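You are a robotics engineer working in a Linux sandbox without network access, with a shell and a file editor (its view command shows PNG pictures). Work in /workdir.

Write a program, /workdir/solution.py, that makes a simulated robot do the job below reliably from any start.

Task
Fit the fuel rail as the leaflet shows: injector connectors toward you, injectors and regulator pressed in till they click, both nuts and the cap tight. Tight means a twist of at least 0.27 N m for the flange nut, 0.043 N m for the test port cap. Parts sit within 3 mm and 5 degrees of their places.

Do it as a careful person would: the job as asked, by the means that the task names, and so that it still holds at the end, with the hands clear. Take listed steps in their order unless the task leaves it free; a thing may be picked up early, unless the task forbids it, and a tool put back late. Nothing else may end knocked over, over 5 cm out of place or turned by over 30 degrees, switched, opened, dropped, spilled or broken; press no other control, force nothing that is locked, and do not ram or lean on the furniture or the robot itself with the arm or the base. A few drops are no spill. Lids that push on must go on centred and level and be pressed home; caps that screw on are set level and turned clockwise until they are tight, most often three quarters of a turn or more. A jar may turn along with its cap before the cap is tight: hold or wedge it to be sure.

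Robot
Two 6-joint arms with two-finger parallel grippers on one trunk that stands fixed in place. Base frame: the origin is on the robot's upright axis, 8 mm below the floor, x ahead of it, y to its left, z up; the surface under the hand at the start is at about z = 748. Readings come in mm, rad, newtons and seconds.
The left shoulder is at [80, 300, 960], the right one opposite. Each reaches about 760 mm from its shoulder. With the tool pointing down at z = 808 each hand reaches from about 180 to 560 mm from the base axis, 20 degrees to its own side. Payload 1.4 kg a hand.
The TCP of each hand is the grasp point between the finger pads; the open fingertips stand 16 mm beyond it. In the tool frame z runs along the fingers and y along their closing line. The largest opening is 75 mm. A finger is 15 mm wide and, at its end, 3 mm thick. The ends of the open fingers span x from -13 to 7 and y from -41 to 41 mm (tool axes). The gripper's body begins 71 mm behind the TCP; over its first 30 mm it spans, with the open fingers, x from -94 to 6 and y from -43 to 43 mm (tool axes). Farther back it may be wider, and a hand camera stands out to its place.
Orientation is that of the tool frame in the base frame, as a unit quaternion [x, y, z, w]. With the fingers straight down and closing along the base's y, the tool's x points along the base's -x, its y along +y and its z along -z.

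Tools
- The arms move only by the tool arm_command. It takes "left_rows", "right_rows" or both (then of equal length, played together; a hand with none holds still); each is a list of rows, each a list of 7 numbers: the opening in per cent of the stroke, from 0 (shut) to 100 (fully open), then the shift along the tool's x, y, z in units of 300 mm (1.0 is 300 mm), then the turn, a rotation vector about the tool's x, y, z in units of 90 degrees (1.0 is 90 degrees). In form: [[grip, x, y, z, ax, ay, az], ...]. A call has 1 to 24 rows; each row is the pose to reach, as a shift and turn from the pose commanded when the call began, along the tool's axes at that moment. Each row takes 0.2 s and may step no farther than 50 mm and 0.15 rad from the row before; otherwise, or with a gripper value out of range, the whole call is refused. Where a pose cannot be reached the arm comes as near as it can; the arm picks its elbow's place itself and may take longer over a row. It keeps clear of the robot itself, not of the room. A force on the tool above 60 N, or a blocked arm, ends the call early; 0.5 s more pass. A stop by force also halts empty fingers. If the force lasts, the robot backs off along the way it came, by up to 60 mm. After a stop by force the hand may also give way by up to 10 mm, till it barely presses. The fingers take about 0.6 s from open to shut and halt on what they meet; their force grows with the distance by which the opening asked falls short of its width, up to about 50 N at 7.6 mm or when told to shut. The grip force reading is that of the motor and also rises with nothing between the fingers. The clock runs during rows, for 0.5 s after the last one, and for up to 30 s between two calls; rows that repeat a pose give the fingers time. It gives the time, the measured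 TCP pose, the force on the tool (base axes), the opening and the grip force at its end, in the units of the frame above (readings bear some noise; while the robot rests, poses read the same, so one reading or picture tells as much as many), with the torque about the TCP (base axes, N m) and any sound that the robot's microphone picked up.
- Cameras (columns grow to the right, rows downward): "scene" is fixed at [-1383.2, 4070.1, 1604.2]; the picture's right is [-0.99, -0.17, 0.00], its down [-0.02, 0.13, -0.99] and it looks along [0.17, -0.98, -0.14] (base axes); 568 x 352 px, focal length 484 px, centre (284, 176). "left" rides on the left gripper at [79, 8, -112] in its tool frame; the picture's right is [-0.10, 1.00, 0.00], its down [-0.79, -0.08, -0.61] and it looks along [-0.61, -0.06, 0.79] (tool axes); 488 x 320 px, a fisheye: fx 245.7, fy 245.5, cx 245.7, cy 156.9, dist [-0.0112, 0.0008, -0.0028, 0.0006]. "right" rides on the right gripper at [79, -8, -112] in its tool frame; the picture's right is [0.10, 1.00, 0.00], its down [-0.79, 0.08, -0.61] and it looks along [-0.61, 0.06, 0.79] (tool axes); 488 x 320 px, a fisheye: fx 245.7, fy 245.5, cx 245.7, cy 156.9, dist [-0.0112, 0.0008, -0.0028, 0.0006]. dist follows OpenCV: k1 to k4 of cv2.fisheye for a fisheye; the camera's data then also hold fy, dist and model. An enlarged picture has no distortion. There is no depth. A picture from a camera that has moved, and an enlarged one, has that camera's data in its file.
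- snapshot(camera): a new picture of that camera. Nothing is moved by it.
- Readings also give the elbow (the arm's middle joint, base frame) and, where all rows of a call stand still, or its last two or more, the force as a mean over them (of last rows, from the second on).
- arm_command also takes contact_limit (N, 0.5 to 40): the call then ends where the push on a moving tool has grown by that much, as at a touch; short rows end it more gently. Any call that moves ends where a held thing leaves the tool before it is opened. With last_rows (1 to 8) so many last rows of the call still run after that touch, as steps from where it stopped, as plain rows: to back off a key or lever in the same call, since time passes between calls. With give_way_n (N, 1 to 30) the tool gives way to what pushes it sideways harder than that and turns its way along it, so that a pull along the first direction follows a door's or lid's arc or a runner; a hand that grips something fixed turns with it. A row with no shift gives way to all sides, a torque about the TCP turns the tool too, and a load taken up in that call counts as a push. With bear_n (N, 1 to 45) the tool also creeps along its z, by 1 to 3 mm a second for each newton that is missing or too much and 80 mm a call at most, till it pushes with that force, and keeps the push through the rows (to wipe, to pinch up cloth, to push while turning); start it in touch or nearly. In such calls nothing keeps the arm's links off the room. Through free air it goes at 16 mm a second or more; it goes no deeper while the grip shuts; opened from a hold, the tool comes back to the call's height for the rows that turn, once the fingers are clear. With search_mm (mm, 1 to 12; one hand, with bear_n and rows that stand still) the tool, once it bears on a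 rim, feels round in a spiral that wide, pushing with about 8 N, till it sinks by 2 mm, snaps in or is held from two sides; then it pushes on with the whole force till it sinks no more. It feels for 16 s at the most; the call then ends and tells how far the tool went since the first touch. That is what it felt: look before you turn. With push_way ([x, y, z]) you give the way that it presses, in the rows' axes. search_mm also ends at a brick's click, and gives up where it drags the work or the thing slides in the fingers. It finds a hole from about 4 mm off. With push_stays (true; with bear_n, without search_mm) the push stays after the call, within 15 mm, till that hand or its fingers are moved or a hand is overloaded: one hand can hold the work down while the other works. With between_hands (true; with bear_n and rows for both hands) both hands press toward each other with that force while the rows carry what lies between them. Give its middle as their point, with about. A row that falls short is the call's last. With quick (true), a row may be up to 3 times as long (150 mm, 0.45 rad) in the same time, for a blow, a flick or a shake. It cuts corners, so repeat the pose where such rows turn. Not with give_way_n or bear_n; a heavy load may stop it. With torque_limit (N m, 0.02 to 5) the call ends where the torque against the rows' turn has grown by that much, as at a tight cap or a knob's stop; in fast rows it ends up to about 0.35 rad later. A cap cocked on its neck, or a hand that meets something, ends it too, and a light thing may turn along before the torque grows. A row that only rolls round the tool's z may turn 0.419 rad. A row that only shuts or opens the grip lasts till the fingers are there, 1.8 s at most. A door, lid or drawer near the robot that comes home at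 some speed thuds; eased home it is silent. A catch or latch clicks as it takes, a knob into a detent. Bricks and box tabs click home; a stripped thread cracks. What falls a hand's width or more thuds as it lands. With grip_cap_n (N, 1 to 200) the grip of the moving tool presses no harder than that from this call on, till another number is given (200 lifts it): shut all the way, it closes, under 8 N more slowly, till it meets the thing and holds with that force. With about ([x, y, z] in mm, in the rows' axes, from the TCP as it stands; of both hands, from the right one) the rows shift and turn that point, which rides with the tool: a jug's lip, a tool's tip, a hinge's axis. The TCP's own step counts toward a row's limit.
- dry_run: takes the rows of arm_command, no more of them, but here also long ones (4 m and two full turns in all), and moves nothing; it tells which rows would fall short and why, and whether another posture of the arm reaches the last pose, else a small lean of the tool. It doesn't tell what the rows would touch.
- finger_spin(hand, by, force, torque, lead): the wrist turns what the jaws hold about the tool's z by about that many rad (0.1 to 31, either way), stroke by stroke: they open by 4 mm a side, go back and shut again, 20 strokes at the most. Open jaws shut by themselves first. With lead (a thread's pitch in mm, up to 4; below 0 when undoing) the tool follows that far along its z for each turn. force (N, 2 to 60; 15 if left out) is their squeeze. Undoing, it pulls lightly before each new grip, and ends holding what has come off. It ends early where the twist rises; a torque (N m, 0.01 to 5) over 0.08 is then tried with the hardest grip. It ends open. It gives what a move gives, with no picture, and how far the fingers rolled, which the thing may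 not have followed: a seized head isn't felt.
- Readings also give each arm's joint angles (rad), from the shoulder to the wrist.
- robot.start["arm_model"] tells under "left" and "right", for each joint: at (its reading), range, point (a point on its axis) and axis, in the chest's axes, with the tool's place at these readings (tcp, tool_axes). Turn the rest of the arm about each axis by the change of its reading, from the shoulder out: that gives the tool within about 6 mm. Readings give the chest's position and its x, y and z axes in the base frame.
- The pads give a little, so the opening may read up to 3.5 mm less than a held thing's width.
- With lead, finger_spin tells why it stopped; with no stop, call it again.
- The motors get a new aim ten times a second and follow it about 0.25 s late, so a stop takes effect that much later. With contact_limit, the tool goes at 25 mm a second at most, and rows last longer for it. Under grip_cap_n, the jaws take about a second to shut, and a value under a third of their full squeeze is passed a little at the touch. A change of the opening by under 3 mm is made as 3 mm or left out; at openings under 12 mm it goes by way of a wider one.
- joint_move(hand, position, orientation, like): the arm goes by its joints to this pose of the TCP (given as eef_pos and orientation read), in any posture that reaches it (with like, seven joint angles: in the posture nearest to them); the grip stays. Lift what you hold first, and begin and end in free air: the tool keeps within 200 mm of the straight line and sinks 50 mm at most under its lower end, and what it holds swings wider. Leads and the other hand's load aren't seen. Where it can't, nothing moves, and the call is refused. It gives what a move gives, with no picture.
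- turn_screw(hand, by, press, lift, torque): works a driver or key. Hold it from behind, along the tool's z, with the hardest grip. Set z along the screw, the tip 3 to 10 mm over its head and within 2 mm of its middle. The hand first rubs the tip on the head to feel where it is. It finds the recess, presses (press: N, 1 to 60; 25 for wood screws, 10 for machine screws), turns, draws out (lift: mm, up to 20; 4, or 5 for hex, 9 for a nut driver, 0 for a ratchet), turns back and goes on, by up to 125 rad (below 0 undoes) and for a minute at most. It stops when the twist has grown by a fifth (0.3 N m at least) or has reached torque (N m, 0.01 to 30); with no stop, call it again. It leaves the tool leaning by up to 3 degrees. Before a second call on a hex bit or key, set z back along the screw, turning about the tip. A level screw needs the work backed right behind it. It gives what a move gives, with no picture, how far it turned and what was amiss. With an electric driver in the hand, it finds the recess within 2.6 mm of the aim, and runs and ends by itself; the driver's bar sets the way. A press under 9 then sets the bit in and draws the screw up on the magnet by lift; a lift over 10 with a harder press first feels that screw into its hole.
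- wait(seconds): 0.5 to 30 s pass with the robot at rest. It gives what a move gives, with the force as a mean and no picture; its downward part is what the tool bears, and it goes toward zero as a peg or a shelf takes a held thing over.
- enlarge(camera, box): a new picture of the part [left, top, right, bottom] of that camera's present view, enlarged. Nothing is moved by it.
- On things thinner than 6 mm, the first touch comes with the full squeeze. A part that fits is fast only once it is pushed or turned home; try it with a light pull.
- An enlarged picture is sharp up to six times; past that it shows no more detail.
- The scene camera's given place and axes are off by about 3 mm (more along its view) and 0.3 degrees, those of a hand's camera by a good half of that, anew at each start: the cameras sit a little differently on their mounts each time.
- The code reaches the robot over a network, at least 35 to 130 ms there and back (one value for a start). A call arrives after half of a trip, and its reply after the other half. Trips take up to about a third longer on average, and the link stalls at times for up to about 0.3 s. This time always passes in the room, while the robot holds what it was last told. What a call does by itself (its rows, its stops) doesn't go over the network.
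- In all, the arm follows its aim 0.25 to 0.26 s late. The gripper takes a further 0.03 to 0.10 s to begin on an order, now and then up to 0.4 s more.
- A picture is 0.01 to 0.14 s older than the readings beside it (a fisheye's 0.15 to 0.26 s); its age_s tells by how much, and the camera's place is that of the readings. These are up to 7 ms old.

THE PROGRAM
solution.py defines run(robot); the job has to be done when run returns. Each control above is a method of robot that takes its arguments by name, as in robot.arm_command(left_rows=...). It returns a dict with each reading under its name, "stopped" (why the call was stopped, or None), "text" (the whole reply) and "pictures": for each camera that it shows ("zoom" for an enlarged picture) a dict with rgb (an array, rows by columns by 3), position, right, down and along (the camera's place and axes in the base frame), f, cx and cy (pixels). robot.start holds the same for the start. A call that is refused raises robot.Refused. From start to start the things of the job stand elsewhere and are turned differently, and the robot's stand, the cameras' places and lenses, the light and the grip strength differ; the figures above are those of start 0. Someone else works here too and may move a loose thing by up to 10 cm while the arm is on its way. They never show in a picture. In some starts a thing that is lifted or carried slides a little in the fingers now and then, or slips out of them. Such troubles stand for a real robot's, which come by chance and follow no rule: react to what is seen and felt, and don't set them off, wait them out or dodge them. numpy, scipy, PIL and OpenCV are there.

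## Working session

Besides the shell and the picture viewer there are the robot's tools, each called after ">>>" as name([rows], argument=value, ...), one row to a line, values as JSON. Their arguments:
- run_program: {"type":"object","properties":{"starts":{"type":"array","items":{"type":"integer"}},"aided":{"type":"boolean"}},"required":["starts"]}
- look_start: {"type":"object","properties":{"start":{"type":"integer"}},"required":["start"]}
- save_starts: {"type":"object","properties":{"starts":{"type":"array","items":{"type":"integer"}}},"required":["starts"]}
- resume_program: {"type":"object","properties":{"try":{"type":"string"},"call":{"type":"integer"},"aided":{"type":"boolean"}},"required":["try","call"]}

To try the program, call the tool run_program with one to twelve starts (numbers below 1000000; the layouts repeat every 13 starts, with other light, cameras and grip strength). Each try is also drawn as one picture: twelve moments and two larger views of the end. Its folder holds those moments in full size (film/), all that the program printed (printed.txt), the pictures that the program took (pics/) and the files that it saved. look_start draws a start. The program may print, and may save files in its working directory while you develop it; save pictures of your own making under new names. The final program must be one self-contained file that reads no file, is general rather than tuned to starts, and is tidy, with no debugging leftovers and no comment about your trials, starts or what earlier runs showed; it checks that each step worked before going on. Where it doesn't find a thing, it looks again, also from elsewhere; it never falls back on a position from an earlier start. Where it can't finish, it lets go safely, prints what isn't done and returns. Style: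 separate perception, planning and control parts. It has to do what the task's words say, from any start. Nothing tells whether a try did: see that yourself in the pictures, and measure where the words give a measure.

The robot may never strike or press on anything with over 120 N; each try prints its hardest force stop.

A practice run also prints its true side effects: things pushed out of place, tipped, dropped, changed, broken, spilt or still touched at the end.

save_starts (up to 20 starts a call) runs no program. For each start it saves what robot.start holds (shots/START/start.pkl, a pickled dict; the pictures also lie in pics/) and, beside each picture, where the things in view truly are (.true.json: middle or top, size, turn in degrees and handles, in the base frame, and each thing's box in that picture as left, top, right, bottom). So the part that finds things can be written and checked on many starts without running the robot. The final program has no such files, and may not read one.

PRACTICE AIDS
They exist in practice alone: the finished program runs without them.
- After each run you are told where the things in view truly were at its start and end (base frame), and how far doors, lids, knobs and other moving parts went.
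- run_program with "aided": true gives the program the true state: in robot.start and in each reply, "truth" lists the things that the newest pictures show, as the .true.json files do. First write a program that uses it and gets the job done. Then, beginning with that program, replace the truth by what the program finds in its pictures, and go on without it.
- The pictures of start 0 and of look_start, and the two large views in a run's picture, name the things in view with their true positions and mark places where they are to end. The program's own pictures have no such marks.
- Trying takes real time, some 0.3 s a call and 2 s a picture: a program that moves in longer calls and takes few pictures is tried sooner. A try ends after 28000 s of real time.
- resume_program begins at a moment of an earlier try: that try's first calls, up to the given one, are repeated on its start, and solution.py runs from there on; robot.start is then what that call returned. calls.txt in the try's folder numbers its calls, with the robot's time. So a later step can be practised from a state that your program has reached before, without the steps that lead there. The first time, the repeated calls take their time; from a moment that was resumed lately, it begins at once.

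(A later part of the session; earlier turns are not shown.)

```bash
cd /workdir && cat src/d_vision.py src/e_calibration.py
```

```text
# =============================================================================
# Perception
# =============================================================================

def edge_directions(image):
    """The sharp edges of an image, as the first two harmonics of their direction."""
    dx, dy = (cv2.Sobel(image, cv2.CV_32F, *order) / 8 for order in ((1, 0), (0, 1)))
    tensor = dot(dx, dx) - dot(dy, dy) + 2j * dot(dx, dy)
    slope = np.sqrt(np.abs(tensor)).astype(np.float32)
    crest = np.maximum(slope - cv2.GaussianBlur(slope, (0, 0), 2), 0)
    strength = crest ** 2 / (crest ** 2 + 0.012 ** 2)
    phase = tensor / (np.abs(tensor) + 1e-12)
    return np.dstack([part(phase ** k) * strength for k in (1, 2) for part in (np.real, np.imag)]).astype(np.float32)


def spread_edges(field, blur):
    field = cv2.GaussianBlur(field, (0, 0), blur) * (0.5 + blur)
    return field / np.maximum(1, length(field) / 1.4)[..., None]


def edge_pattern(run):
    """Weights for edge_directions that pick out edges which run this way."""
    phase = -np.exp(2j * heading(run))
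    return np.stack([0.6 * phase.real, 0.6 * phase.imag, 0.4 * (phase ** 2).real, 0.4 * (phase ** 2).imag], axis=-1)


class Picture:
    """One picture with its lens, and the pose at which its camera is believed to be."""

    def __init__(self, data, camera, hand):
        self.rgb = data['rgb']
        self.focal = np.array([data['f'], data.get('fy', data['f'])])
        self.centre = np.array([data['cx'], data['cy']]) - 0.5
        self.bend = np.array(data['dist']) if 'dist' in data else None
        self.size = np.array(self.rgb.shape[1::-1])
        self.camera = camera
        self.hand = hand
        self._smooth, self._fields = {}, {}

    @property
    def eye(self):
        return place_of(self.camera)

    def repose(self, camera):
        """Moves the picture, and the hand in it, to a better known pose."""
        if self.hand:
            self.hand = self.hand.at(camera @ inverse(self.camera) @ self.hand.frame)
        self.camera = camera

    def _bent(self, angle):
        return angle * np.polyval([*self.bend[::-1], 1], angle ** 2)

    def project(self, points):
        local = (np.asarray(points, float) - self.eye) @ axes_of(self.camera)
        if self.bend is None:
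            return self.centre + self.focal * local[..., :2] / np.maximum(local[..., 2:], 1e-3)
        out = np.maximum(length(local[..., :2]), 1e-9)
        angle = np.minimum(np.arctan2(out, local[..., 2]), 1.6)
        return self.centre + self.focal * local[..., :2] * (self._bent(angle) / out)[..., None]

    def rays(self, pixels):
        flat = (np.asarray(pixels, float) - self.centre) / self.focal
        if self.bend is not None:
            bent = np.maximum(length(flat), 1e-9)
            angle = bent
            for _ in range(3):
                angle = angle + bent - self._bent(angle)
            flat = flat * (np.tan(np.minimum(angle, 1.5)) / bent)[..., None]
        local = np.concatenate([flat, np.ones(flat.shape[:-1] + (1,))], axis=-1)
        return unit(local) @ axes_of(self.camera).T

    def inside(self, pixels, border=2):
        within = np.all((pixels >= border) & (pixels <= self.size - 1 - border), axis=-1)
        if self.bend is not None:
            within &= length((pixels - self.centre) / self.focal) < 1.02
        return within

    def smooth(self, blur):
        """The picture blurred, on a scale on which steps count alike in light and shade."""
        if blur not in self._smooth:
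            self._smooth[blur] = np.log(cv2.GaussianBlur(self.rgb.astype(np.float32), (0, 0), blur) + 25)
        return self._smooth[blur]

    def edge_field(self, blur):
        if blur not in self._fields:
            self._fields[blur] = spread_edges(edge_directions(self.smooth(0.7)) * self.unhidden[..., None], blur)
        return self._fields[blur]

    def tint(self, colour):
        """From 0 to 1, how clearly each pixel has the colour."""
        if colour not in self._fields:
            r, g, b = np.moveaxis(cv2.GaussianBlur(self.rgb.astype(np.float32), (0, 0), 0.7), -1, 0)
            excess = {'green': (g - np.maximum(r, 0.9 * b)) / (g + 15) - 0.14,
                      'red': (r - 1.5 * np.maximum(g, b)) / (r + 15) - 0.15,
                      'dark': 0.3 * (0.8 - np.maximum(r, g) / np.percentile(r, 70)),
                      'brass': (np.minimum(r, 1.25 * g) - 1.3 * b) / (r + 15),
                      'orange': (r - g - b) / (r + 15) - 0.06,
                      'blue': (b - np.maximum(g, 1.4 * r)) / (b + 15) - 0.14}[colour]
            self._fields[colour] = np.clip(excess / 0.14, 0, 1)
        return self._fields[colour]

    def depth(self, others=()):
        """How far the hand or the nearest of the others is, at every fourth pixel; 0 at the rim of the lens."""
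        pixels = np.stack(np.meshgrid(*[np.arange(1.5, size, 4) for size in self.size]), axis=-1)
        rays = self.rays(pixels.reshape(-1, 2))
        depth = np.min([thing.first_hit(self.eye, rays) for thing in (self.hand, *others)], axis=0)
        return (np.minimum(depth, 5000).reshape(pixels.shape[:2]) * self.inside(pixels, 0)).astype(np.float32)

    @cached_property
    def unhidden(self):
        """1 for pixels that show neither the hand nor the rim of the lens, else 0."""
        free = cv2.erode((self.depth() > 1000).astype(np.uint8), np.ones((2, 2)))
        return cv2.resize(free, tuple(self.size), interpolation=cv2.INTER_NEAREST)

    def sample(self, image, pixels):
        count = pixels.size // 2
        flat = np.zeros((count // 256 + 1, 256, 2), np.float32)
        flat.reshape(-1, 2)[:count] = pixels.reshape(-1, 2)
        values = cv2.remap(image, flat, None, cv2.INTER_LINEAR, borderMode=cv2.BORDER_REPLICATE)
        return values.reshape((-1,) + image.shape[2:])[:count].reshape(pixels.shape[:-1] + image.shape[2:])

    def shows(self, pixels):
        return self.inside(pixels) & (self.sample(self.unhidden, pixels) > 0)

    def sees(self, points, others=(), slack=0.8, hand=True):
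        """Which points lie in the picture and are hidden neither by the hand nor by others."""
        seen = self.inside(self.project(points))
        for thing in filter(None, (hand and self.hand, *others)):
            rows = np.flatnonzero(seen)
            offset = points[rows] - self.eye
            seen[rows] = thing.first_hit(self.eye, unit(offset)) > length(offset) - slack
        return seen


class EdgeTrace:
    """The visible edge samples of a thing in one picture, and the picture's edges across them."""

    CONTRAST = 0.035

    def __init__(self, picture, thing, others, pitch):
        """pitch: the wanted distance between samples, in pixels."""
        points, tangents, probes, valid = thing.shape.edge_points(thing.local(picture.eye))
        points, tangents = thing.point(points), tangents @ axes_of(thing.frame).T
        pixels = picture.project(points)
        along = (picture.project(points + 0.01 * tangents) - pixels) * 100
        run = np.cumsum(np.minimum(length(along) * thing.shape.edges[:, 9] * thing.scale / pitch, 1))
        rows = np.flatnonzero(valid & (np.diff(np.floor(run), prepend=0) > 0) & picture.inside(pixels))
        rows = rows[picture.sees(thing.point(probes[rows]), (thing, *others))]
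        self.picture, self.rows = picture, rows
        self.points, self.pixels, self.along = points[rows], pixels[rows], unit(along[rows])
        self.normals = self.along[:, ::-1] * [1, -1]
        pull = np.stack([dot(picture.project(self.points + 0.01 * axis) - self.pixels, self.normals)
                         for axis in (X, Y, Z)], axis=-1) * 100
        self.jacobian = np.hstack([pull, np.cross(self.points - thing.place, pull)])

    def strengths(self, reach, stride=1):
        """Edge strength from 0 to 1 at offsets -reach to reach (in strides) across each sample."""
        if not len(self.rows):
            return np.zeros((0, 2 * reach + 1))
        across = np.arange(-reach - 1, reach + 2)[:, None, None] * self.normals[:, None, None]
        aside = np.array([-1.5, 0, 1.5])[:, None] * self.along[:, None, None]
        grid = self.pixels[:, None, None] + stride * (across + aside)
        colours = self.picture.sample(self.picture.smooth(0.7 * stride), grid)
        middle = colours.mean(axis=2)
        slope = length(middle[:, 2:] - middle[:, :-2]) / 2
        skew = length(colours[:, 1:-1, 2] - colours[:, 1:-1, 0]) / 3
        slope = slope * slope ** 2 / (slope ** 2 + 2 * skew ** 2 + 1e-9)
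        return slope / (slope + self.CONTRAST) * self.picture.inside(grid[:, 1:-1, 1])

    def shift_scores(self, shifts, stride):
        """The summed edge strength under the samples for each of some small shifts of the thing."""
        index = np.rint(shifts @ self.jacobian[:, :3].T / stride).astype(int)
        reach = np.abs(index).max(initial=0)
        return self.strengths(reach, stride)[np.arange(len(self.rows)), index + reach].sum(axis=1)

    def peaks(self, reach, stride=1, keep=4):
        """Offsets in pixels and strengths of the strongest edges across each sample."""
        strength = self.strengths(reach + 1, stride)
        before, middle, after = strength[:, :-2], strength[:, 1:-1], strength[:, 2:]
        top = np.where((middle >= before) & (middle > after), middle, 0)
        fraction = 0.5 * (after - before) / np.maximum(2 * middle - before - after, 1e-9)
        best = np.argsort(-top, axis=1)[:, :keep]
        offsets = best - reach + np.clip(np.take_along_axis(fraction, best, 1), -0.5, 0.5)
        return offsets * stride, np.take_along_axis(top, best, 1)


class Fit:
    """The outcome of matching a thing's edges to pictures."""

    def __init__(self, thing, information, match, count):
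        self.thing, self.information, self.match, self.count = thing, information, match, count


def fit_edges(thing, pictures, doubt, others=(), blurs=(4, 2, 1, 1), expected=None, slack=0.001):
    """Moves a thing until its edges lie on those of the pictures.

    doubt is the covariance of its pose about expected (by default where it starts);
    blurs are the match tolerances in pixels, from coarse to fine;
    slack is by how much each picture's own place may be off.
    """
    expected = thing.frame if expected is None else expected
    stiffness = np.eye(6 + 3 * len(pictures)) / slack ** 2
    stiffness[:6, :6] = np.linalg.inv(doubt)
    shifts = np.zeros((len(pictures), 3))
    for blur in blurs:
        stride = max(1, int(round(blur / 2.5)))
        traces = [EdgeTrace(picture, thing.at(shifted(thing.frame, shift)), others, 3 + blur / 2)
                  for picture, shift in zip(pictures, shifts)]
        jacobian = np.vstack([np.hstack([trace.jacobian, np.kron(slot, trace.jacobian[:, :3])])
                              for trace, slot in zip(traces, np.eye(len(traces)))])
        if len(jacobian) < 8:
            return Fit(thing, np.zeros((6, 6)), 0.0, 0)
        found = [trace.peaks(int(np.ceil(3 * blur / stride)), stride) for trace in traces]
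        offsets, strengths = (np.vstack(part) for part in zip(*found))
        strayed, step = np.r_[difference(thing.frame, expected), shifts.ravel()], np.zeros(len(stiffness))
        for sigma in blur * np.array([1.2, 1, 1, 0.8, 0.8, 0.7]):
            misses = offsets - (jacobian @ step)[:, None]
            votes = strengths ** 2 * np.exp(-0.5 * (misses / sigma) ** 2)
            votes /= votes.sum(axis=1, keepdims=True) + 0.08
            weight = votes.sum(axis=1) / (2 * sigma) ** 2
            pull = (votes * offsets).sum(axis=1) / (2 * sigma) ** 2
            information = jacobian.T @ (jacobian * weight[:, None])
            step = np.linalg.solve(information + stiffness, jacobian.T @ pull - stiffness @ strayed)
        thing, shifts = thing.at(nudged(thing.frame, step[:6])), shifts + step[6:].reshape(-1, 3)
    return Fit(thing, information[:6, :6], float(votes.sum(axis=1).mean()), len(jacobian))


def slide_onto_edges(thing, picture, span, others=(), keep=1):
    """The thing shifted square to the line of sight, by up to span, to where its edges match best."""
    sight = unit(thing.place - picture.eye)
    plane = np.stack([square_to(sight), np.cross(sight, square_to(sight))])
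    per_mm = picture.focal[0] / length(thing.place - picture.eye)
    stride = max(1, int(np.ceil(span * per_mm / 24)))
    trace = EdgeTrace(picture, thing, others, 3 + 2 * stride)
    if len(trace.rows) < 8:
        return [thing]
    steps = int(np.ceil(span * per_mm / stride))
    grid = np.stack(np.meshgrid(*[np.arange(-steps, steps + 1)] * 2), axis=-1) * stride / per_mm @ plane
    score = trace.shift_scores(grid.reshape(-1, 3), stride).reshape(grid.shape[:2]).astype(np.float32)
    tops = np.argwhere(score >= cv2.dilate(score, np.ones((3, 3))))
    tops = tops[np.argsort(-score[tuple(tops.T)])[:keep]]
    return [thing.at(shifted(thing.frame, grid[row, column])) for row, column in tops]


def sweep(thing, pictures, places, blur, tile=110.0, samples=60):
    """How well the thing's edges match the pictures when it is shifted to each of many places.

    blur is the match tolerance in mm.  The score is near 0 for a chance match and at most 1.
    """
    total, weight = np.zeros(len(places)), np.zeros(len(places))
    cells, members = np.unique(np.floor(places[:, :2] / tile), axis=0, return_inverse=True)
    for cell in range(len(cells)):
        rows = np.flatnonzero(members.ravel() == cell)
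        sample = thing.at(pose(places[rows].mean(axis=0), axes_of(thing.frame)))
        for picture in pictures:
            if not picture.inside(picture.project(sample.middle), -0.3 * picture.size.min()):
                continue
            points, tangents, probes, valid = thing.shape.edge_points(sample.local(picture.eye))
            chosen = np.flatnonzero(valid)[::max(1, len(points) // (3 * samples))]
            sight = sample.point(probes[chosen]) - picture.eye
            chosen = chosen[sample.first_hit(picture.eye, unit(sight)) > length(sight) - 0.8]
            points, tangents = sample.point(points[chosen]), tangents[chosen] @ axes_of(sample.frame).T
            run = picture.project(points + 0.1 * tangents) - picture.project(points)
            shares = length(run) / length(run).sum()
            pattern = edge_pattern(run) * shares[:, None]
            per_mm = picture.focal[0] / length(sample.middle - picture.eye)
            field = picture.edge_field(float(np.clip(np.round(blur * per_mm), 1, 12)))
            pixels = picture.project(points + (places[rows] - sample.place)[:, None])
            shown = picture.shows(pixels)
            total[rows] += np.einsum('npk,pk,np->n', picture.sample(field, pixels), pattern, shown)
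            weight[rows] += shown @ shares
    return total / (weight + 0.3)


def summits(places, scores, apart, count):
    """Indices of the best places that lie some way apart."""
    chosen, scores = [], scores.copy()
    while len(chosen) < count and scores.max(initial=0) > 0:
        chosen.append(int(scores.argmax()))
        scores[length(places - places[chosen[-1]]) < apart] = 0
    return chosen


def level_grid(low, high, step, z):
    x, y = np.meshgrid(*[np.arange(a, b + 1e-6, step) for a, b in zip(low, high)])
    return np.column_stack([x.ravel(), y.ravel(), np.full(x.size, float(z))])
class ArmModel:
    """Where one arm's fingers and camera truly are for given joint readings.

    Its errors are six joint offsets, a shift of the base and a small step of the tool.
    The readings are about right in position at the posture in which the arm starts.
    """

    PRIOR = np.r_[[1.6 * DEG] * 6, [6.0] * 3, [2.0] * 3, [0.2 * DEG] * 3]
    JOINT_NOISE = np.array([0.05, 0.06, 0.06, 0.07, 0.09, 0.09]) * DEG

    def __init__(self, kinematics, start, mount):
        self.kinematics, self.start, self.mount = kinematics, start, mount
        self.set_errors(np.zeros(len(self.PRIOR)))

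    def set_errors(self, errors):
        self.errors, self.offsets = errors, errors[:6]
        read, true = (place_of(self.kinematics.forward(self.start + offsets)) for offsets in (0, self.offsets))
        self.shift = errors[6:9] + read - true
        self.flange = nudged(np.eye(4), errors[9:])

    def tool(self, q):
        return shifted(self.kinematics.forward(q + self.offsets), self.shift) @ self.flange

    def camera(self, q):
        return self.tool(q) @ self.mount

    def solve(self, tool):
        """The joint readings at true tool poses, and their margin to the arm's limits."""
        q, margin = self.kinematics.solve(shifted(tool @ inverse(self.flange), -self.shift))
        q = q - self.offsets
        limits = self.kinematics.LIMITS
        room = np.minimum(q - limits[:, 0], limits[:, 1] - q).min(axis=-1)
        return q, np.minimum(margin, room)

    def doubt(self, q, point):
        """Covariance of the pose of a thing at point, seen from the hand, due to the joints' play."""
        jacobian = self.kinematics.jacobian(q + self.offsets)
        at_tool = jacobian @ np.diag(self.JOINT_NOISE ** 2) @ jacobian.T + spread(0.3, 0.03)
        return spread_at(at_tool, point - place_of(self.tool(q)))


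def fit_mount(model, q, views):
    """Corrects where the camera sits on the hand, from (picture, opening) pairs of the fingers."""
    seen = model.tool(q)
    for picture, _ in views:
        picture.hand, picture.camera = None, model.camera(q)
    for step, count, stride in ((0.55, 13, 3), (0.3, 10, 1), (0.2, 8, 1), (0.08, 5, 1)):
        ticks = step * np.arange(-count, count + 1)
        shifts = np.stack(np.meshgrid(ticks, ticks, ticks), axis=-1).reshape(-1, 3)
        traces = [EdgeTrace(picture, Thing('fingers', finger_edges(opening), seen), (), 6 * stride)
                  for picture, opening in views]
        scores = sum(trace.shift_scores(shifts, stride) for trace in traces) / sum(len(t.rows) for t in traces)
        seen = shifted(seen, shifts[scores.argmax()])
    dbg('mount', scores.max())  #dev
    if scores.max() > 0.55:
        model.mount = inverse(seen) @ model.camera(q)
    return scores.max() > 0.55


def find_manifold(picture):
    """Searches the whole table for the manifold; None if it isn't in the picture."""
    places, starts = level_grid((380, -350), (700, 220), 7, 740), []
    for scale in (0.88, 0.99):
        for yaw in np.arange(-24, 25, 4) * DEG:
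            guess = make('manifold', pose(axes=rot(2, yaw)), scale)
            scores = sweep(guess, [picture], places, 6, tile=200, samples=120)
            starts += [(scores[i], guess.at(shifted(guess.frame, places[i])))
                       for i in summits(places, scores, 25, 2)]
    starts.sort(key=lambda start: -start[0])
    fits = [fit_edges(start, [picture], spread(20, 4), blurs=(4, 3, 2, 1.5, 1, 0.7)) for _, start in starts[:8]]
    best = max(fits, key=lambda fit: fit.match * min(1, fit.count / 400))
    return best if best.match > 0.5 and best.count > 400 else None


class Calibration:
    """Finds both arms' errors, and the manifold's pose and size, from sightings of the manifold."""

    def __init__(self, models):
        self.models, self.sightings, self.manifold = models, [], None

    def count(self, side):
        return sum(sighting[0] == side for sighting in self.sightings)

    def sight(self, side, q, pictures):
        """Matches the manifold to the pictures of one stance, the widest first."""
        model, count = self.models[side], self.count(side)
        if count == 0:
            found = find_manifold(pictures[0])
            starts, doubt = ([found.thing] if found else []), spread(10, 2)
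        else:
            looseness = max(1 / count ** 1.5, 0.1)
            doubt = spread_at(spread(15 * looseness, 2.5 * looseness), self.manifold.place - pictures[0].eye)
            starts = [self.manifold] + slide_onto_edges(self.manifold, pictures[0], 45 * looseness, keep=2)
            rough = [fit_edges(start, pictures[:1], doubt, blurs=(3, 2, 1.5, 1, 0.7), expected=self.manifold.frame)
                     for start in starts]
            starts = [max(rough, key=lambda fit: fit.match).thing]
        for start in starts:
            fit = fit_edges(start, pictures, 4 * doubt, blurs=(2, 1.5, 1, 1))
            if fit.match > 0.42 and fit.count > 300:
                covariance = 4 * np.linalg.inv(fit.information) + model.doubt(q, fit.thing.place)
                axes = np.kron(np.eye(2), axes_of(pictures[0].camera))
                weight = np.linalg.cholesky(np.linalg.inv(axes.T @ covariance @ axes)).T
                seen = inverse(pictures[0].camera) @ fit.thing.frame
                self.sightings.append((side, q, pose(place_of(seen) / fit.thing.scale, axes_of(seen)), weight))
                self.manifold = self.manifold or fit.thing
                self._adjust()
                return True
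        return False

    def _apply(self, unknowns):
        for index, model in enumerate(self.models.values()):
            model.set_errors(unknowns[5 + 15 * index:20 + 15 * index] * model.PRIOR)
        self.manifold = make('manifold', pose(unknowns[:3], rot(2, unknowns[3] * DEG)), unknowns[4] / 100)

    def _misses(self, unknowns):
        self._apply(unknowns)
        misses = [unknowns[5:], [(unknowns[2] - 740) / 15, (unknowns[4] - 94) / 8]]
        for side, model in self.models.items():
            if self.count(side):
                _, q, seen, weight = map(np.array, zip(*[s for s in self.sightings if s[0] == side]))
                expected = inverse(model.camera(q)) @ self.manifold.frame
                miss = turned(weight, difference(pose(place_of(seen) * self.manifold.scale, axes_of(seen)), expected))
                misses.append((miss / (1 + dot(miss, miss)[:, None] / 40) ** 0.25).ravel())
        return np.concatenate(misses)

    def _adjust(self):
        manifold = self.manifold
        start = np.r_[manifold.place, heading(axis_of(manifold.frame, 0)) / DEG, 100 * manifold.scale,
                      np.concatenate([model.errors / model.PRIOR for model in self.models.values()])]
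        self._apply(least_squares(self._misses, start, method='lm', max_nfev=600).x)
```

```bash
cd /workdir && cat src/g_planning.py src/h_grasping.py
```

```text
# =============================================================================
# Planning
# =============================================================================

JOINT_REACH = np.array([450.0, 450.0, 350.0, 240.0, 170.0, 90.0])    # mm of travel that a rad stands for
JOINT_MARGIN = 0.06


class World:
    """What is known to be on the table."""

    def __init__(self):
        self.things, self.manifold = [], None

    @property
    def table(self):
        return self.manifold.place[2]

    @property
    def scale(self):
        return self.manifold.scale

    def of_kind(self, *kinds):
        return [thing for thing in self.things if thing.kind in kinds]

    def without(self, *left_out):
        return [self.manifold] + [thing for thing in self.things if not any(thing is other for other in left_out)]

    def solids(self, *left_out):
        return [thing for thing in self.without(*left_out) if thing.kind != 'unknown']

    def ground(self, points):
        """The points dropped onto the table, the manifold or a block."""
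        eye = np.array([500.0, 0.0, 1e5])
        rays = unit(np.column_stack([points[:, :2], np.full(len(points), self.table)]) - eye)
        hits = [thing.first_hit(eye, rays) for thing in [self.manifold] + self.of_kind('seal block', 'parts block')]
        return np.column_stack([points[:, :2], np.maximum(eye[2] + np.min(hits, axis=0) * rays[:, 2], self.table)])

    def rested(self, thing):
        """The thing raised or lowered a little, so that it rests on what is under it."""
        points = thing.point(thing.shape.edges[thing.shape.edges[:, 8] == 0, :3])
        heights = points[:, 2] - self.ground(points)[:, 2]
        lowest = heights[heights > -9].min(initial=10)
        return thing.at(shifted(thing.frame, -lowest * (lowest < 10) * Z))

    def clearance(self, balls, things, horizon=25.0):
        """The least gap between each set of balls (..., n, 4) and the table or the things."""
        flat = balls.reshape(-1, 4)
        gaps = flat[:, 2] - self.table
        reach = horizon + flat[:, 3].max(initial=0)
        for thing in things:
            offset = flat[:, :3] - thing.middle
            rows = np.flatnonzero(np.einsum('ij,ij->i', offset, offset) < (length(thing.size) / 2 + reach) ** 2)
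            if len(rows):
                gaps[rows] = np.minimum(gaps[rows], thing.distance(flat[rows, :3], reach))
        return np.minimum((gaps - flat[:, 3]).reshape(balls.shape[:-1]).min(axis=-1), horizon)


def arm_balls(model, q, tool_balls):
    """The bulk of the forearm and wrist, and of balls that ride with the tool."""
    joints = model.kinematics.chain(q + model.offsets)[1] + model.shift
    elbow, knuckle, centre = (joints[..., k, None, :] for k in (2, 3, 4))
    links = np.concatenate([elbow + np.linspace(0.4, 1, 4)[:, None] * (knuckle - elbow), centre], axis=-2)
    links = np.concatenate([links, np.full(links.shape[:-1] + (1,), 48.0)], axis=-1)
    return np.concatenate([links, placed(model.tool(q), tool_balls)], axis=-2)


def travel_length(a, b):
    return length((b - a) * JOINT_REACH)


class Router:
    """Finds free ways for one arm with the balls that ride with its tool."""

    def __init__(self, world, model, things, tool_balls):
        self.world, self.model, self.things, self.tool_balls = world, model, things, tool_balls

    def gaps(self, q):
        gaps = self.world.clearance(arm_balls(self.model, q, self.tool_balls), self.things)
        return np.where(place_of(self.model.tool(q))[..., 0] > 190, gaps, -1.0)

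    def _free(self, a, b, ends):
        """The wanted gap shrinks toward the ends of the way to the gaps that these have."""
        q = np.linspace(a, b, int(travel_length(a, b) / 9) + 2)
        wanted = np.min([np.minimum(gap - 1 + 0.12 * travel_length(end, q), 16) for end, gap in ends], axis=0)
        return all((self.gaps(q[rows]) >= wanted[rows]).all() for rows in (slice(None, None, 5), slice(None)))

    def route(self, start, goal):
        """Joint readings to pass from start to goal; None if no way is found."""
        ends = [(q, float(self.gaps(q))) for q in (start, goal)]
        if self._free(start, goal, ends):
            return [goal]
        exits = [self._exits(q, ends) for q in (start, goal)]
        ways = [[a, b] for a in exits[0] for b in exits[1]]
        ways += [[a, self._raised((a + b) / 2, lift), b] for a, b in ways[:12] for lift in (60, 130)]
        ways += [[a, self._hub((a + b) / 2), b] for a in exits[0] for b in exits[1]]
        ways = [way for way in ways if all(q is not None for q in way)]
        ways.sort(key=lambda way: sum(map(travel_length, [start] + way, way + [goal])))
        for way in ways[:250]:
            if all(self._free(a, b, ends) for a, b in zip(way, way[1:])):
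                return way + [goal]
        return None

    def _exits(self, q, ends):
        """The posture itself, and postures in freer air to which it has a straight way."""
        tool = self.model.tool(q)
        inward = unit((self.model.kinematics.base - place_of(tool)) * [1, 1, 0])
        ways = [Z, -axis_of(tool), unit(Z + inward), unit(Z - axis_of(tool)), inward]
        options, margin = self.model.solve(shifted(tool, np.array([d * way for d in (35, 80, 150) for way in ways])))
        return [q] + [option for option in options[margin > 0.03] if self._free(q, option, ends)]

    def _raised(self, q, lift):
        raised, margin = self.model.solve(shifted(self.model.tool(q), lift * Z))
        return raised if margin > 0.03 else None

    @staticmethod
    def _hub(q):
        """A drawn-in, high posture facing the same way."""
        return np.array([q[0], 0.1, -0.15, 1.05, q[4] / 2, q[5]])


def camera_poses(target, distances, aims):
    """Camera poses all round a target that put it at the given angles above the picture's middle."""
    grid = np.meshgrid(np.arange(0, 360, 22.5) * DEG, np.array([25, 38, 50, 62, 74, 86]) * DEG, distances,
                       np.arange(0, 360, 22.5) * DEG, aims, indexing='ij')
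    azimuth, elevation, distance, roll, aim = (values.ravel() for values in grid)
    axes = rot(2, azimuth) @ rot(1, np.pi / 2 + elevation) @ rot(2, roll)
    return pose(target - distance[:, None] * axes[..., 2], axes @ rot(0, -aim))


def plan_view(router, start, points, distances, earlier=(), steepness=0.0):
    """Joint readings from which the camera sees most of the points, unlike the earlier camera poses.

    Returns them with their merit, or None.
    """
    model, target = router.model, points.mean(axis=0)
    cameras = camera_poses(target, distances, (0.2, 0.36))
    q, margin = model.solve(cameras @ inverse(model.mount))
    rows = np.flatnonzero((margin > 2 * JOINT_MARGIN) & (np.abs(q[:, 0]) < 1.3))
    if not len(rows):
        return None
    cameras, q = cameras[rows], q[rows]
    eyes, members = np.unique(np.round(place_of(cameras)), axis=0, return_inverse=True)
    seen = np.ones((len(eyes), len(points)), bool)
    for eye, row in zip(eyes, seen):
        for thing in router.things:
            if length(np.cross(thing.middle - eye, unit(target - eye))) < length(thing.size) / 2 + 60:
                row &= thing.first_hit(eye, unit(points - eye)) > length(points - eye) - 1
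    local = (points - place_of(cameras)[:, None]) @ axes_of(cameras)
    sideways, upward = np.arctan2(local[..., 0], local[..., 2]), -np.arctan2(local[..., 1], local[..., 2])
    framed = (np.abs(sideways) < 0.85) & (upward < 0.6) & ((upward > 0.05) | (np.abs(sideways) < 0.2) & (upward > -0.2))
    shown = (seen[members.ravel()] & framed).mean(axis=1)
    sight = unit(target - place_of(cameras))
    merit = 2 * shown - travel_length(start, q) / 2500 - length(target - place_of(cameras)) / 900
    merit = merit - steepness * sight[:, 2]
    if len(earlier):
        earlier = np.array(earlier)
        parallax = angle_between(sight[:, None], target - place_of(earlier)).min(axis=1)
        twist = angle_between(axis_of(cameras, 0)[:, None], axis_of(earlier, 0)).min(axis=1)
        merit = merit + 1.5 * np.minimum(parallax, 0.7) + 0.3 * np.minimum(twist, 0.7)
    order = np.argsort(-merit)
    order = order[shown[order] > 0.25]
    for chunk in np.array_split(order, len(order) // 60 + 1):
        free = chunk[router.gaps(q[chunk]) > 18] if len(chunk) else chunk
        if len(free):
            return q[free[0]], merit[free[0]]
    return None
# Points of the pad, in the tool frame, that may be laid on a part's axis.
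FRONT_CORNER, PAD_TIP, BACK_CORNER = (3.3, 0, 12.5), (1, 0, 12.5), (-2.8, 0, 12.3)
PAD_MIDDLE, PAD_DEEP = (0, 0, 10), (-2, 0, 5)
BACK_OFF = 40.0
SIDE_GAPS = (9.0, 6.0, 3.5)
ROUND = ('seal', 'spacer', 'nut', 'cap', 'regulator')
LIFTS = {'seal': 25, 'injector': 35, 'spacer': 52, 'rail': 30, 'nut': 22, 'cap': 25, 'regulator': 28}


def pinches(kind):
    """Rows of place, axes (y along the closing line), width, pad points, greatest tilt and cost."""
    level, edge = np.eye(3), (FRONT_CORNER, PAD_TIP, BACK_CORNER)
    return {
        'seal': [(8.6 * Z, level, 23.8, None, 50, 0)],
        'nut': [(7.2 * Z, level, 14.0, None, 50, 0)],
        'cap': [(12 * Z, level, 14.4, None, 90, 0)],
        'spacer': [(18 * Z, level, 19.0, None, 90, 0)],
        'regulator': [(35.8 * Z, level, 34.2, None, 100, 0), (27.5 * Z, level, 39.6, (PAD_MIDDLE, PAD_DEEP), 150, 0.3),
                      (5.5 * Z, level, 12.8, edge, 180, 0.8)],
        'injector': [(z * Z, level, 22.4, (FRONT_CORNER, PAD_MIDDLE, BACK_CORNER), 165, cost)
                     for z, cost in ((25, 0.15), (31, 0.05), (40, 0), (51, 0.1))]
        + [(72 * Z, level, 15.6, (PAD_TIP,), 90, 1.2), (11 * Z, level, 12.8, edge, 180, 0.6),
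           ((-21, 0, 47.8), rot(0, np.pi / 2), 13.8, edge, 180, 0.5), ((-21, 0, 47.8), level, 17.0, edge, 180, 0.3)],
        'rail': [((0, y, 24.5), rot(2, np.pi / 2), 21.5, (PAD_DEEP,), 70, abs(y) / 60) for y in (-15, 0, 15)],
    }[kind]


def tilted_grip(place, axes, pad, tilt, turns):
    """Tool poses that lay a pad point on a place, tilted about the closing line and turned about z."""
    pad = (1 + 3.3 * np.clip(np.sin(tilt), -1, 0.7), 0, 12.5) if pad is None else pad
    return pose(place, axes @ rot(2, turns) @ rot(1, np.pi - tilt)) @ pose(-np.array(pad))


class Grips:
    """The ways to hold a part: poses of the tool in its frame, [way, turn about a round part's axis]."""

    def __init__(self, tools, widths, costs):
        self.tools, self.widths, self.costs = np.array(tools), np.array(widths), np.array(costs)

    @staticmethod
    def turns(kind):
        return np.arange(0, 360, 60 if kind == 'nut' else 15) * DEG

    @staticmethod
    @lru_cache(maxsize=None)
    def of(kind, scale):
        part, rows = make(kind, np.eye(4), scale), []
        for place, axes, width, pads, most, cost in pinches(kind):
            turns = Grips.turns(kind) if length(place[:2]) == 0 and kind != 'rail' else np.array([0, np.pi])
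            fingers = hand_balls(width * scale + np.array([3, 12, 21])).reshape(-1, 4)
            for tilt in np.arange(-most, most + 1, 15 if most > 100 else 10 if most > 50 else 5) * DEG:
                for pad in pads or [None]:
                    tools = tilted_grip(scale * np.array(place), axes, pad, tilt, turns)
                    balls = placed(tools, fingers)
                    gaps = (part.distance(balls[..., :3].reshape(-1, 3)).reshape(len(tools), -1) - fingers[:, 3]).min(axis=1)
                    fault = cost + 0.15 * (pad in (FRONT_CORNER, BACK_CORNER))
                    ways = [tools][:int(gaps.min() > 1.3)] if kind in ROUND else tools[gaps > 1.3, None]
                    rows += [(way, width * scale, fault) for way in ways]
        return Grips(*zip(*rows))

    def with_held(self, kind, tool, width):
        """These ways and, as the last one, that in which the part is being held."""
        way = pose(axes=rot(2, Grips.turns(kind)[:self.tools.shape[1]])) @ tool
        return Grips([*self.tools, way], [*self.widths, width], [*self.costs, 0])


def padded_hand(opening):
    """The bulk of the hand, with more to spare the farther from the fingertips."""
    balls = hand_balls(opening)
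    balls[..., 3] += 0.045 * (16 - balls[..., 2])
    return balls


def reach_cost(margin):
    return np.where(margin < JOINT_MARGIN, np.inf, 4 * np.maximum(0.2 - margin, 0))


def opened(tools, gap):
    """The poses for fingers that stand off by gap: drawn back so that the lower one keeps its height."""
    back = gap * np.minimum(np.abs(tools[..., 2, 1]) / np.maximum(-tools[..., 2, 2], 0.1), 1.2)
    return tools @ pose(-np.multiply.outer(back, Z))


def rate_stances(world, model, tools, widths, things, lift):
    """The cost of each tool pose, with its way in along the fingers and its way up, and its best opening."""
    def room_at(stops, rows, opening):
        room = np.full(len(rows), 6.0)
        for stop in stops:
            free = room > 0
            balls = arm_balls(model, model.solve(stop[rows[free]])[0], padded_hand(opening[free]))
            room[free] = np.minimum(room[free], world.clearance(balls, things, 6))
        return room

    backed, lifted = tools @ pose(-BACK_OFF * Z), shifted(tools, lift * Z)
    base = reach_cost(model.solve(np.stack([tools, backed, lifted]))[1].min(axis=0))
    rows = np.flatnonzero(np.isfinite(base) & (place_of(backed)[:, 0] > 200))
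    shut = room_at([tools, shifted(tools, lift / 2 * Z), lifted], rows, widths[rows])
    rows, shut = rows[shut > 0.3], shut[shut > 0.3]
    costs, openings = np.full(len(tools), np.inf), np.zeros(len(tools))
    for gap, squeeze in zip(SIDE_GAPS, (0, 0.15, 0.5)):
        stops = [opened(tools, gap), tools @ pose(-BACK_OFF / 2 * Z), backed]
        room = np.minimum(shut, room_at(stops, rows, widths[rows] + 2 * gap))
        cost = base[rows] + squeeze + np.where(room > 0.3, 0.3 * np.maximum(3 - room, 0), np.inf)
        better = cost < costs[rows]
        costs[rows[better]], openings[rows[better]] = cost[better], widths[rows[better]] + 2 * gap
        again = room < np.minimum(shut, 3)
        rows, shut = rows[again], shut[again]
    return costs, openings


def lying_injector(side):
    """The pose of an injector that lies on one side with its middle over the origin."""
    return pose((-40, 0, 11.2), rot(1, np.pi / 2) @ rot(2, side * 95.5 * DEG))


def flat_spots(world, part, radius):
    """Free, level places between and on the things; all that lies between them is table."""
    others = world.without(part)
    feet = np.vstack([thing.point(rectangle(*(0.8 * thing.shape.size * side for side in (-0.5, 0.5)), 0)
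                                  + thing.shape.middle)[:, :2] for thing in others])
    sides = ConvexHull(feet).equations
    spots = level_grid((260, -600), (620, 600), 12, 0)
    spots = world.ground(spots[(spots[:, :2] @ sides[:, :2].T + sides[:, 2]).max(axis=1) < 0])
    rims = world.ground((spots[:, None] + ring_points(radius, [0], 8)).reshape(-1, 3)).reshape(len(spots), 8, 3)
    spots = spots[(np.abs(rims[..., 2] - spots[:, 2:]).max(axis=1) < 1.5) & (world.manifold.distance(spots) > 3)]
    room = np.min([thing.distance(spots + 30 * Z, 100) for thing in others if 'block' not in thing.kind], axis=0)
    for block in world.of_kind('seal block', 'parts block'):
        bumps = [thing.place for thing in load_of(block)]
        holes = block.point(INJECTOR_HOLES if block.kind == 'seal block' else [REGULATOR_HOLE])
        room = np.minimum(room, length(spots[:, None] - np.vstack([bumps, holes] if radius < 30 else bumps)).min(axis=1) + 8)
    spots, room = spots[room > radius + 18], room[room > radius + 18]
    return spots[summits(spots, np.minimum(room, radius + 50) / 150 + 3 - length(spots[:, :2] - (360, 0)) / 300, 85, 12)]


def stations(world, part):
    """Poses at which a part may be put down to be taken up anew, each with its cost."""
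    scale, yaws, found = world.scale, pose(axes=rot(2, np.arange(12) * np.pi / 6)), []

    def empty(place):
        return all(length((thing.place - place)[:2]) > 25 for thing in world.of_kind(part.kind) if thing is not part)

    if part.kind == 'injector':
        for spot in flat_spots(world, part, 34):
            for rest in map(lying_injector, (-1, 1)):
                found += [(pose(spot) @ yaw @ pose(scale * place_of(rest), axes_of(rest)), 0.1) for yaw in yaws]
        holes = [block.point(hole) for block in world.of_kind('seal block') for hole in INJECTOR_HOLES]
        found += [(pose(hole - NOZZLE * scale * Z) @ yaw, 0.3) for hole in filter(empty, holes) for yaw in yaws]
    elif part.kind == 'regulator':
        found = [(pose(block.point(REGULATOR_HOLE - SPIGOT * Z)), 0.3) for block in world.of_kind('parts block')]
        found += [(pose(spot) @ yaw @ pose(scale * np.array([-27.5, 0, 19.8]), rot(1, np.pi / 2)), 1.0)
                  for spot in flat_spots(world, part, 34) for yaw in yaws]
    elif part.kind == 'rail':
        found = [(part.frame @ yaws[6], 0.5)]
    else:
        found = [(pose(spot) @ yaw, 0.1) for spot in flat_spots(world, part, 15) for yaw in yaws[:1 + (part.kind == 'nut')]]
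    return found


class Hop:
    """One arm takes a part up in one grip and sets it down at a goal."""

    def __init__(self, side, width, take, put, goal, final):
        self.side, self.width, self.goal, self.final = side, width, goal, final
        (self.take_grip, self.take_opening), (self.put_grip, self.put_opening) = take, put


class Relay:
    """Finds the cheapest chain of hops that brings a part to one of its seats.

    Costs are first guessed from reach alone, and worked out only for the places of the best chain.
    """

    def __init__(self, world, models, part, seats, held=None):
        """held: the side, the tool's pose in the part's frame and the width, if the part is in a hand."""
        self.world, self.models, self.part, self.held = world, models, part, held
        self.grips = Grips.of(part.kind, round(part.scale, 3))
        if held:
            self.grips = self.grips.with_held(part.kind, *held[1:])
        self.frames, self.fees, self.seats, self.rated = [], [], len(seats), {}
        self.costs = {side: np.zeros((0, len(self.grips.costs))) for side in models}
        self._add([(frame, 0.0) for frame in (part.frame, *seats)])
        for side in models if held else ():
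            self.costs[side][0], self.rated[side, 0] = np.inf, np.zeros((2, len(self.grips.costs)), int)
            self.costs[side][0, -1] = 0 if side == held[0] else np.inf

    def _guess(self, side, frame):
        tools = frame @ self.grips.tools
        costs = np.full(tools.shape[:2], np.inf)
        fair = (axis_of(tools)[..., 2] < 0.1) & (length(place_of(tools) - self.models[side].kinematics.base) < 790)
        fair[fair] = (placed(tools[fair], BODY_BALLS) @ [0, 0, 1, -1]).min(axis=-1) > self.world.table + 5
        tilt = angle_between(axis_of(tools[fair]), -Z)
        costs[fair] = (reach_cost(self.models[side].solve(tools[fair])[1]) + 0.3 * tilt ** 2
                       + 0.6 * np.abs(axis_of(tools[fair], 1)[:, 2]))
        return costs

    def _add(self, places):
        self.frames += [frame for frame, _ in places]
        self.fees += [fee for _, fee in places]
        for side, costs in self.costs.items():
            self.costs[side] = np.vstack([costs] + [self._guess(side, frame).min(axis=1) for frame, _ in places])

    def _rate(self, side, place):
        frame, model = self.frames[place], self.models[side]
        costs = self._guess(side, frame)
        openings = np.zeros(costs.shape)
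        ways, turns = np.nonzero(np.isfinite(costs))
        tools = frame @ self.grips.tools[ways, turns]
        lift = LIFTS[self.part.kind] if 0 < place <= self.seats else 25
        exact, openings[ways, turns] = rate_stances(self.world, model, tools, self.grips.widths[ways],
                                                    self.world.without(self.part), lift)
        costs[ways, turns] += exact - reach_cost(model.solve(tools)[1])
        best = costs.argmin(axis=1)
        self.costs[side][place] = costs.min(axis=1)
        self.rated[side, place] = best, openings[np.arange(len(best)), best]

    def _chain(self):
        """The cheapest chain by the present costs, as rows of side, way, place and next place."""
        fees = np.array(self.fees)
        to_go = np.full(len(fees), np.inf)
        to_go[1:1 + self.seats] = 0
        steps = {}
        for _ in range(5):
            for side, costs in self.costs.items():
                onward = costs + (to_go + fees)[:, None]
                onward[0] = np.inf
                goals = onward.argmin(axis=0)
                total = 1 + costs + onward.min(axis=0) + self.grips.costs
                ways, least = total.argmin(axis=1), total.min(axis=1)
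                for place in np.flatnonzero(least < to_go):
                    to_go[place], steps[place] = least[place], (side, ways[place], place, goals[ways[place]])
        chain = [steps[0]] if 0 in steps else []
        while chain and chain[-1][3] in steps:
            chain.append(steps[chain[-1][3]])
        return to_go[0], chain

    def _search(self):
        while True:
            cost, chain = self._chain()
            unrated = [(side, place) for side, _, *places in chain for place in places if (side, place) not in self.rated]
            if not unrated:
                return cost, chain
            self._rate(*min(unrated, key=lambda pair: pair[1]))

    def _stance(self, side, way, place):
        turns, openings = self.rated[side, place]
        return self.grips.tools[way, turns[way]], openings[way]

    def plan(self, good_enough=2.6):
        """The cost and the hops; none if there is no chain."""
        cost, chain = self._search()
        if cost > good_enough:
            self._add(stations(self.world, self.part))
            cost, chain = self._search()
        return cost, [Hop(side, self.grips.widths[way], self._stance(side, way, place), self._stance(side, way, goal),
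                          self.frames[goal], goal <= self.seats) for side, way, place, goal in chain]
```

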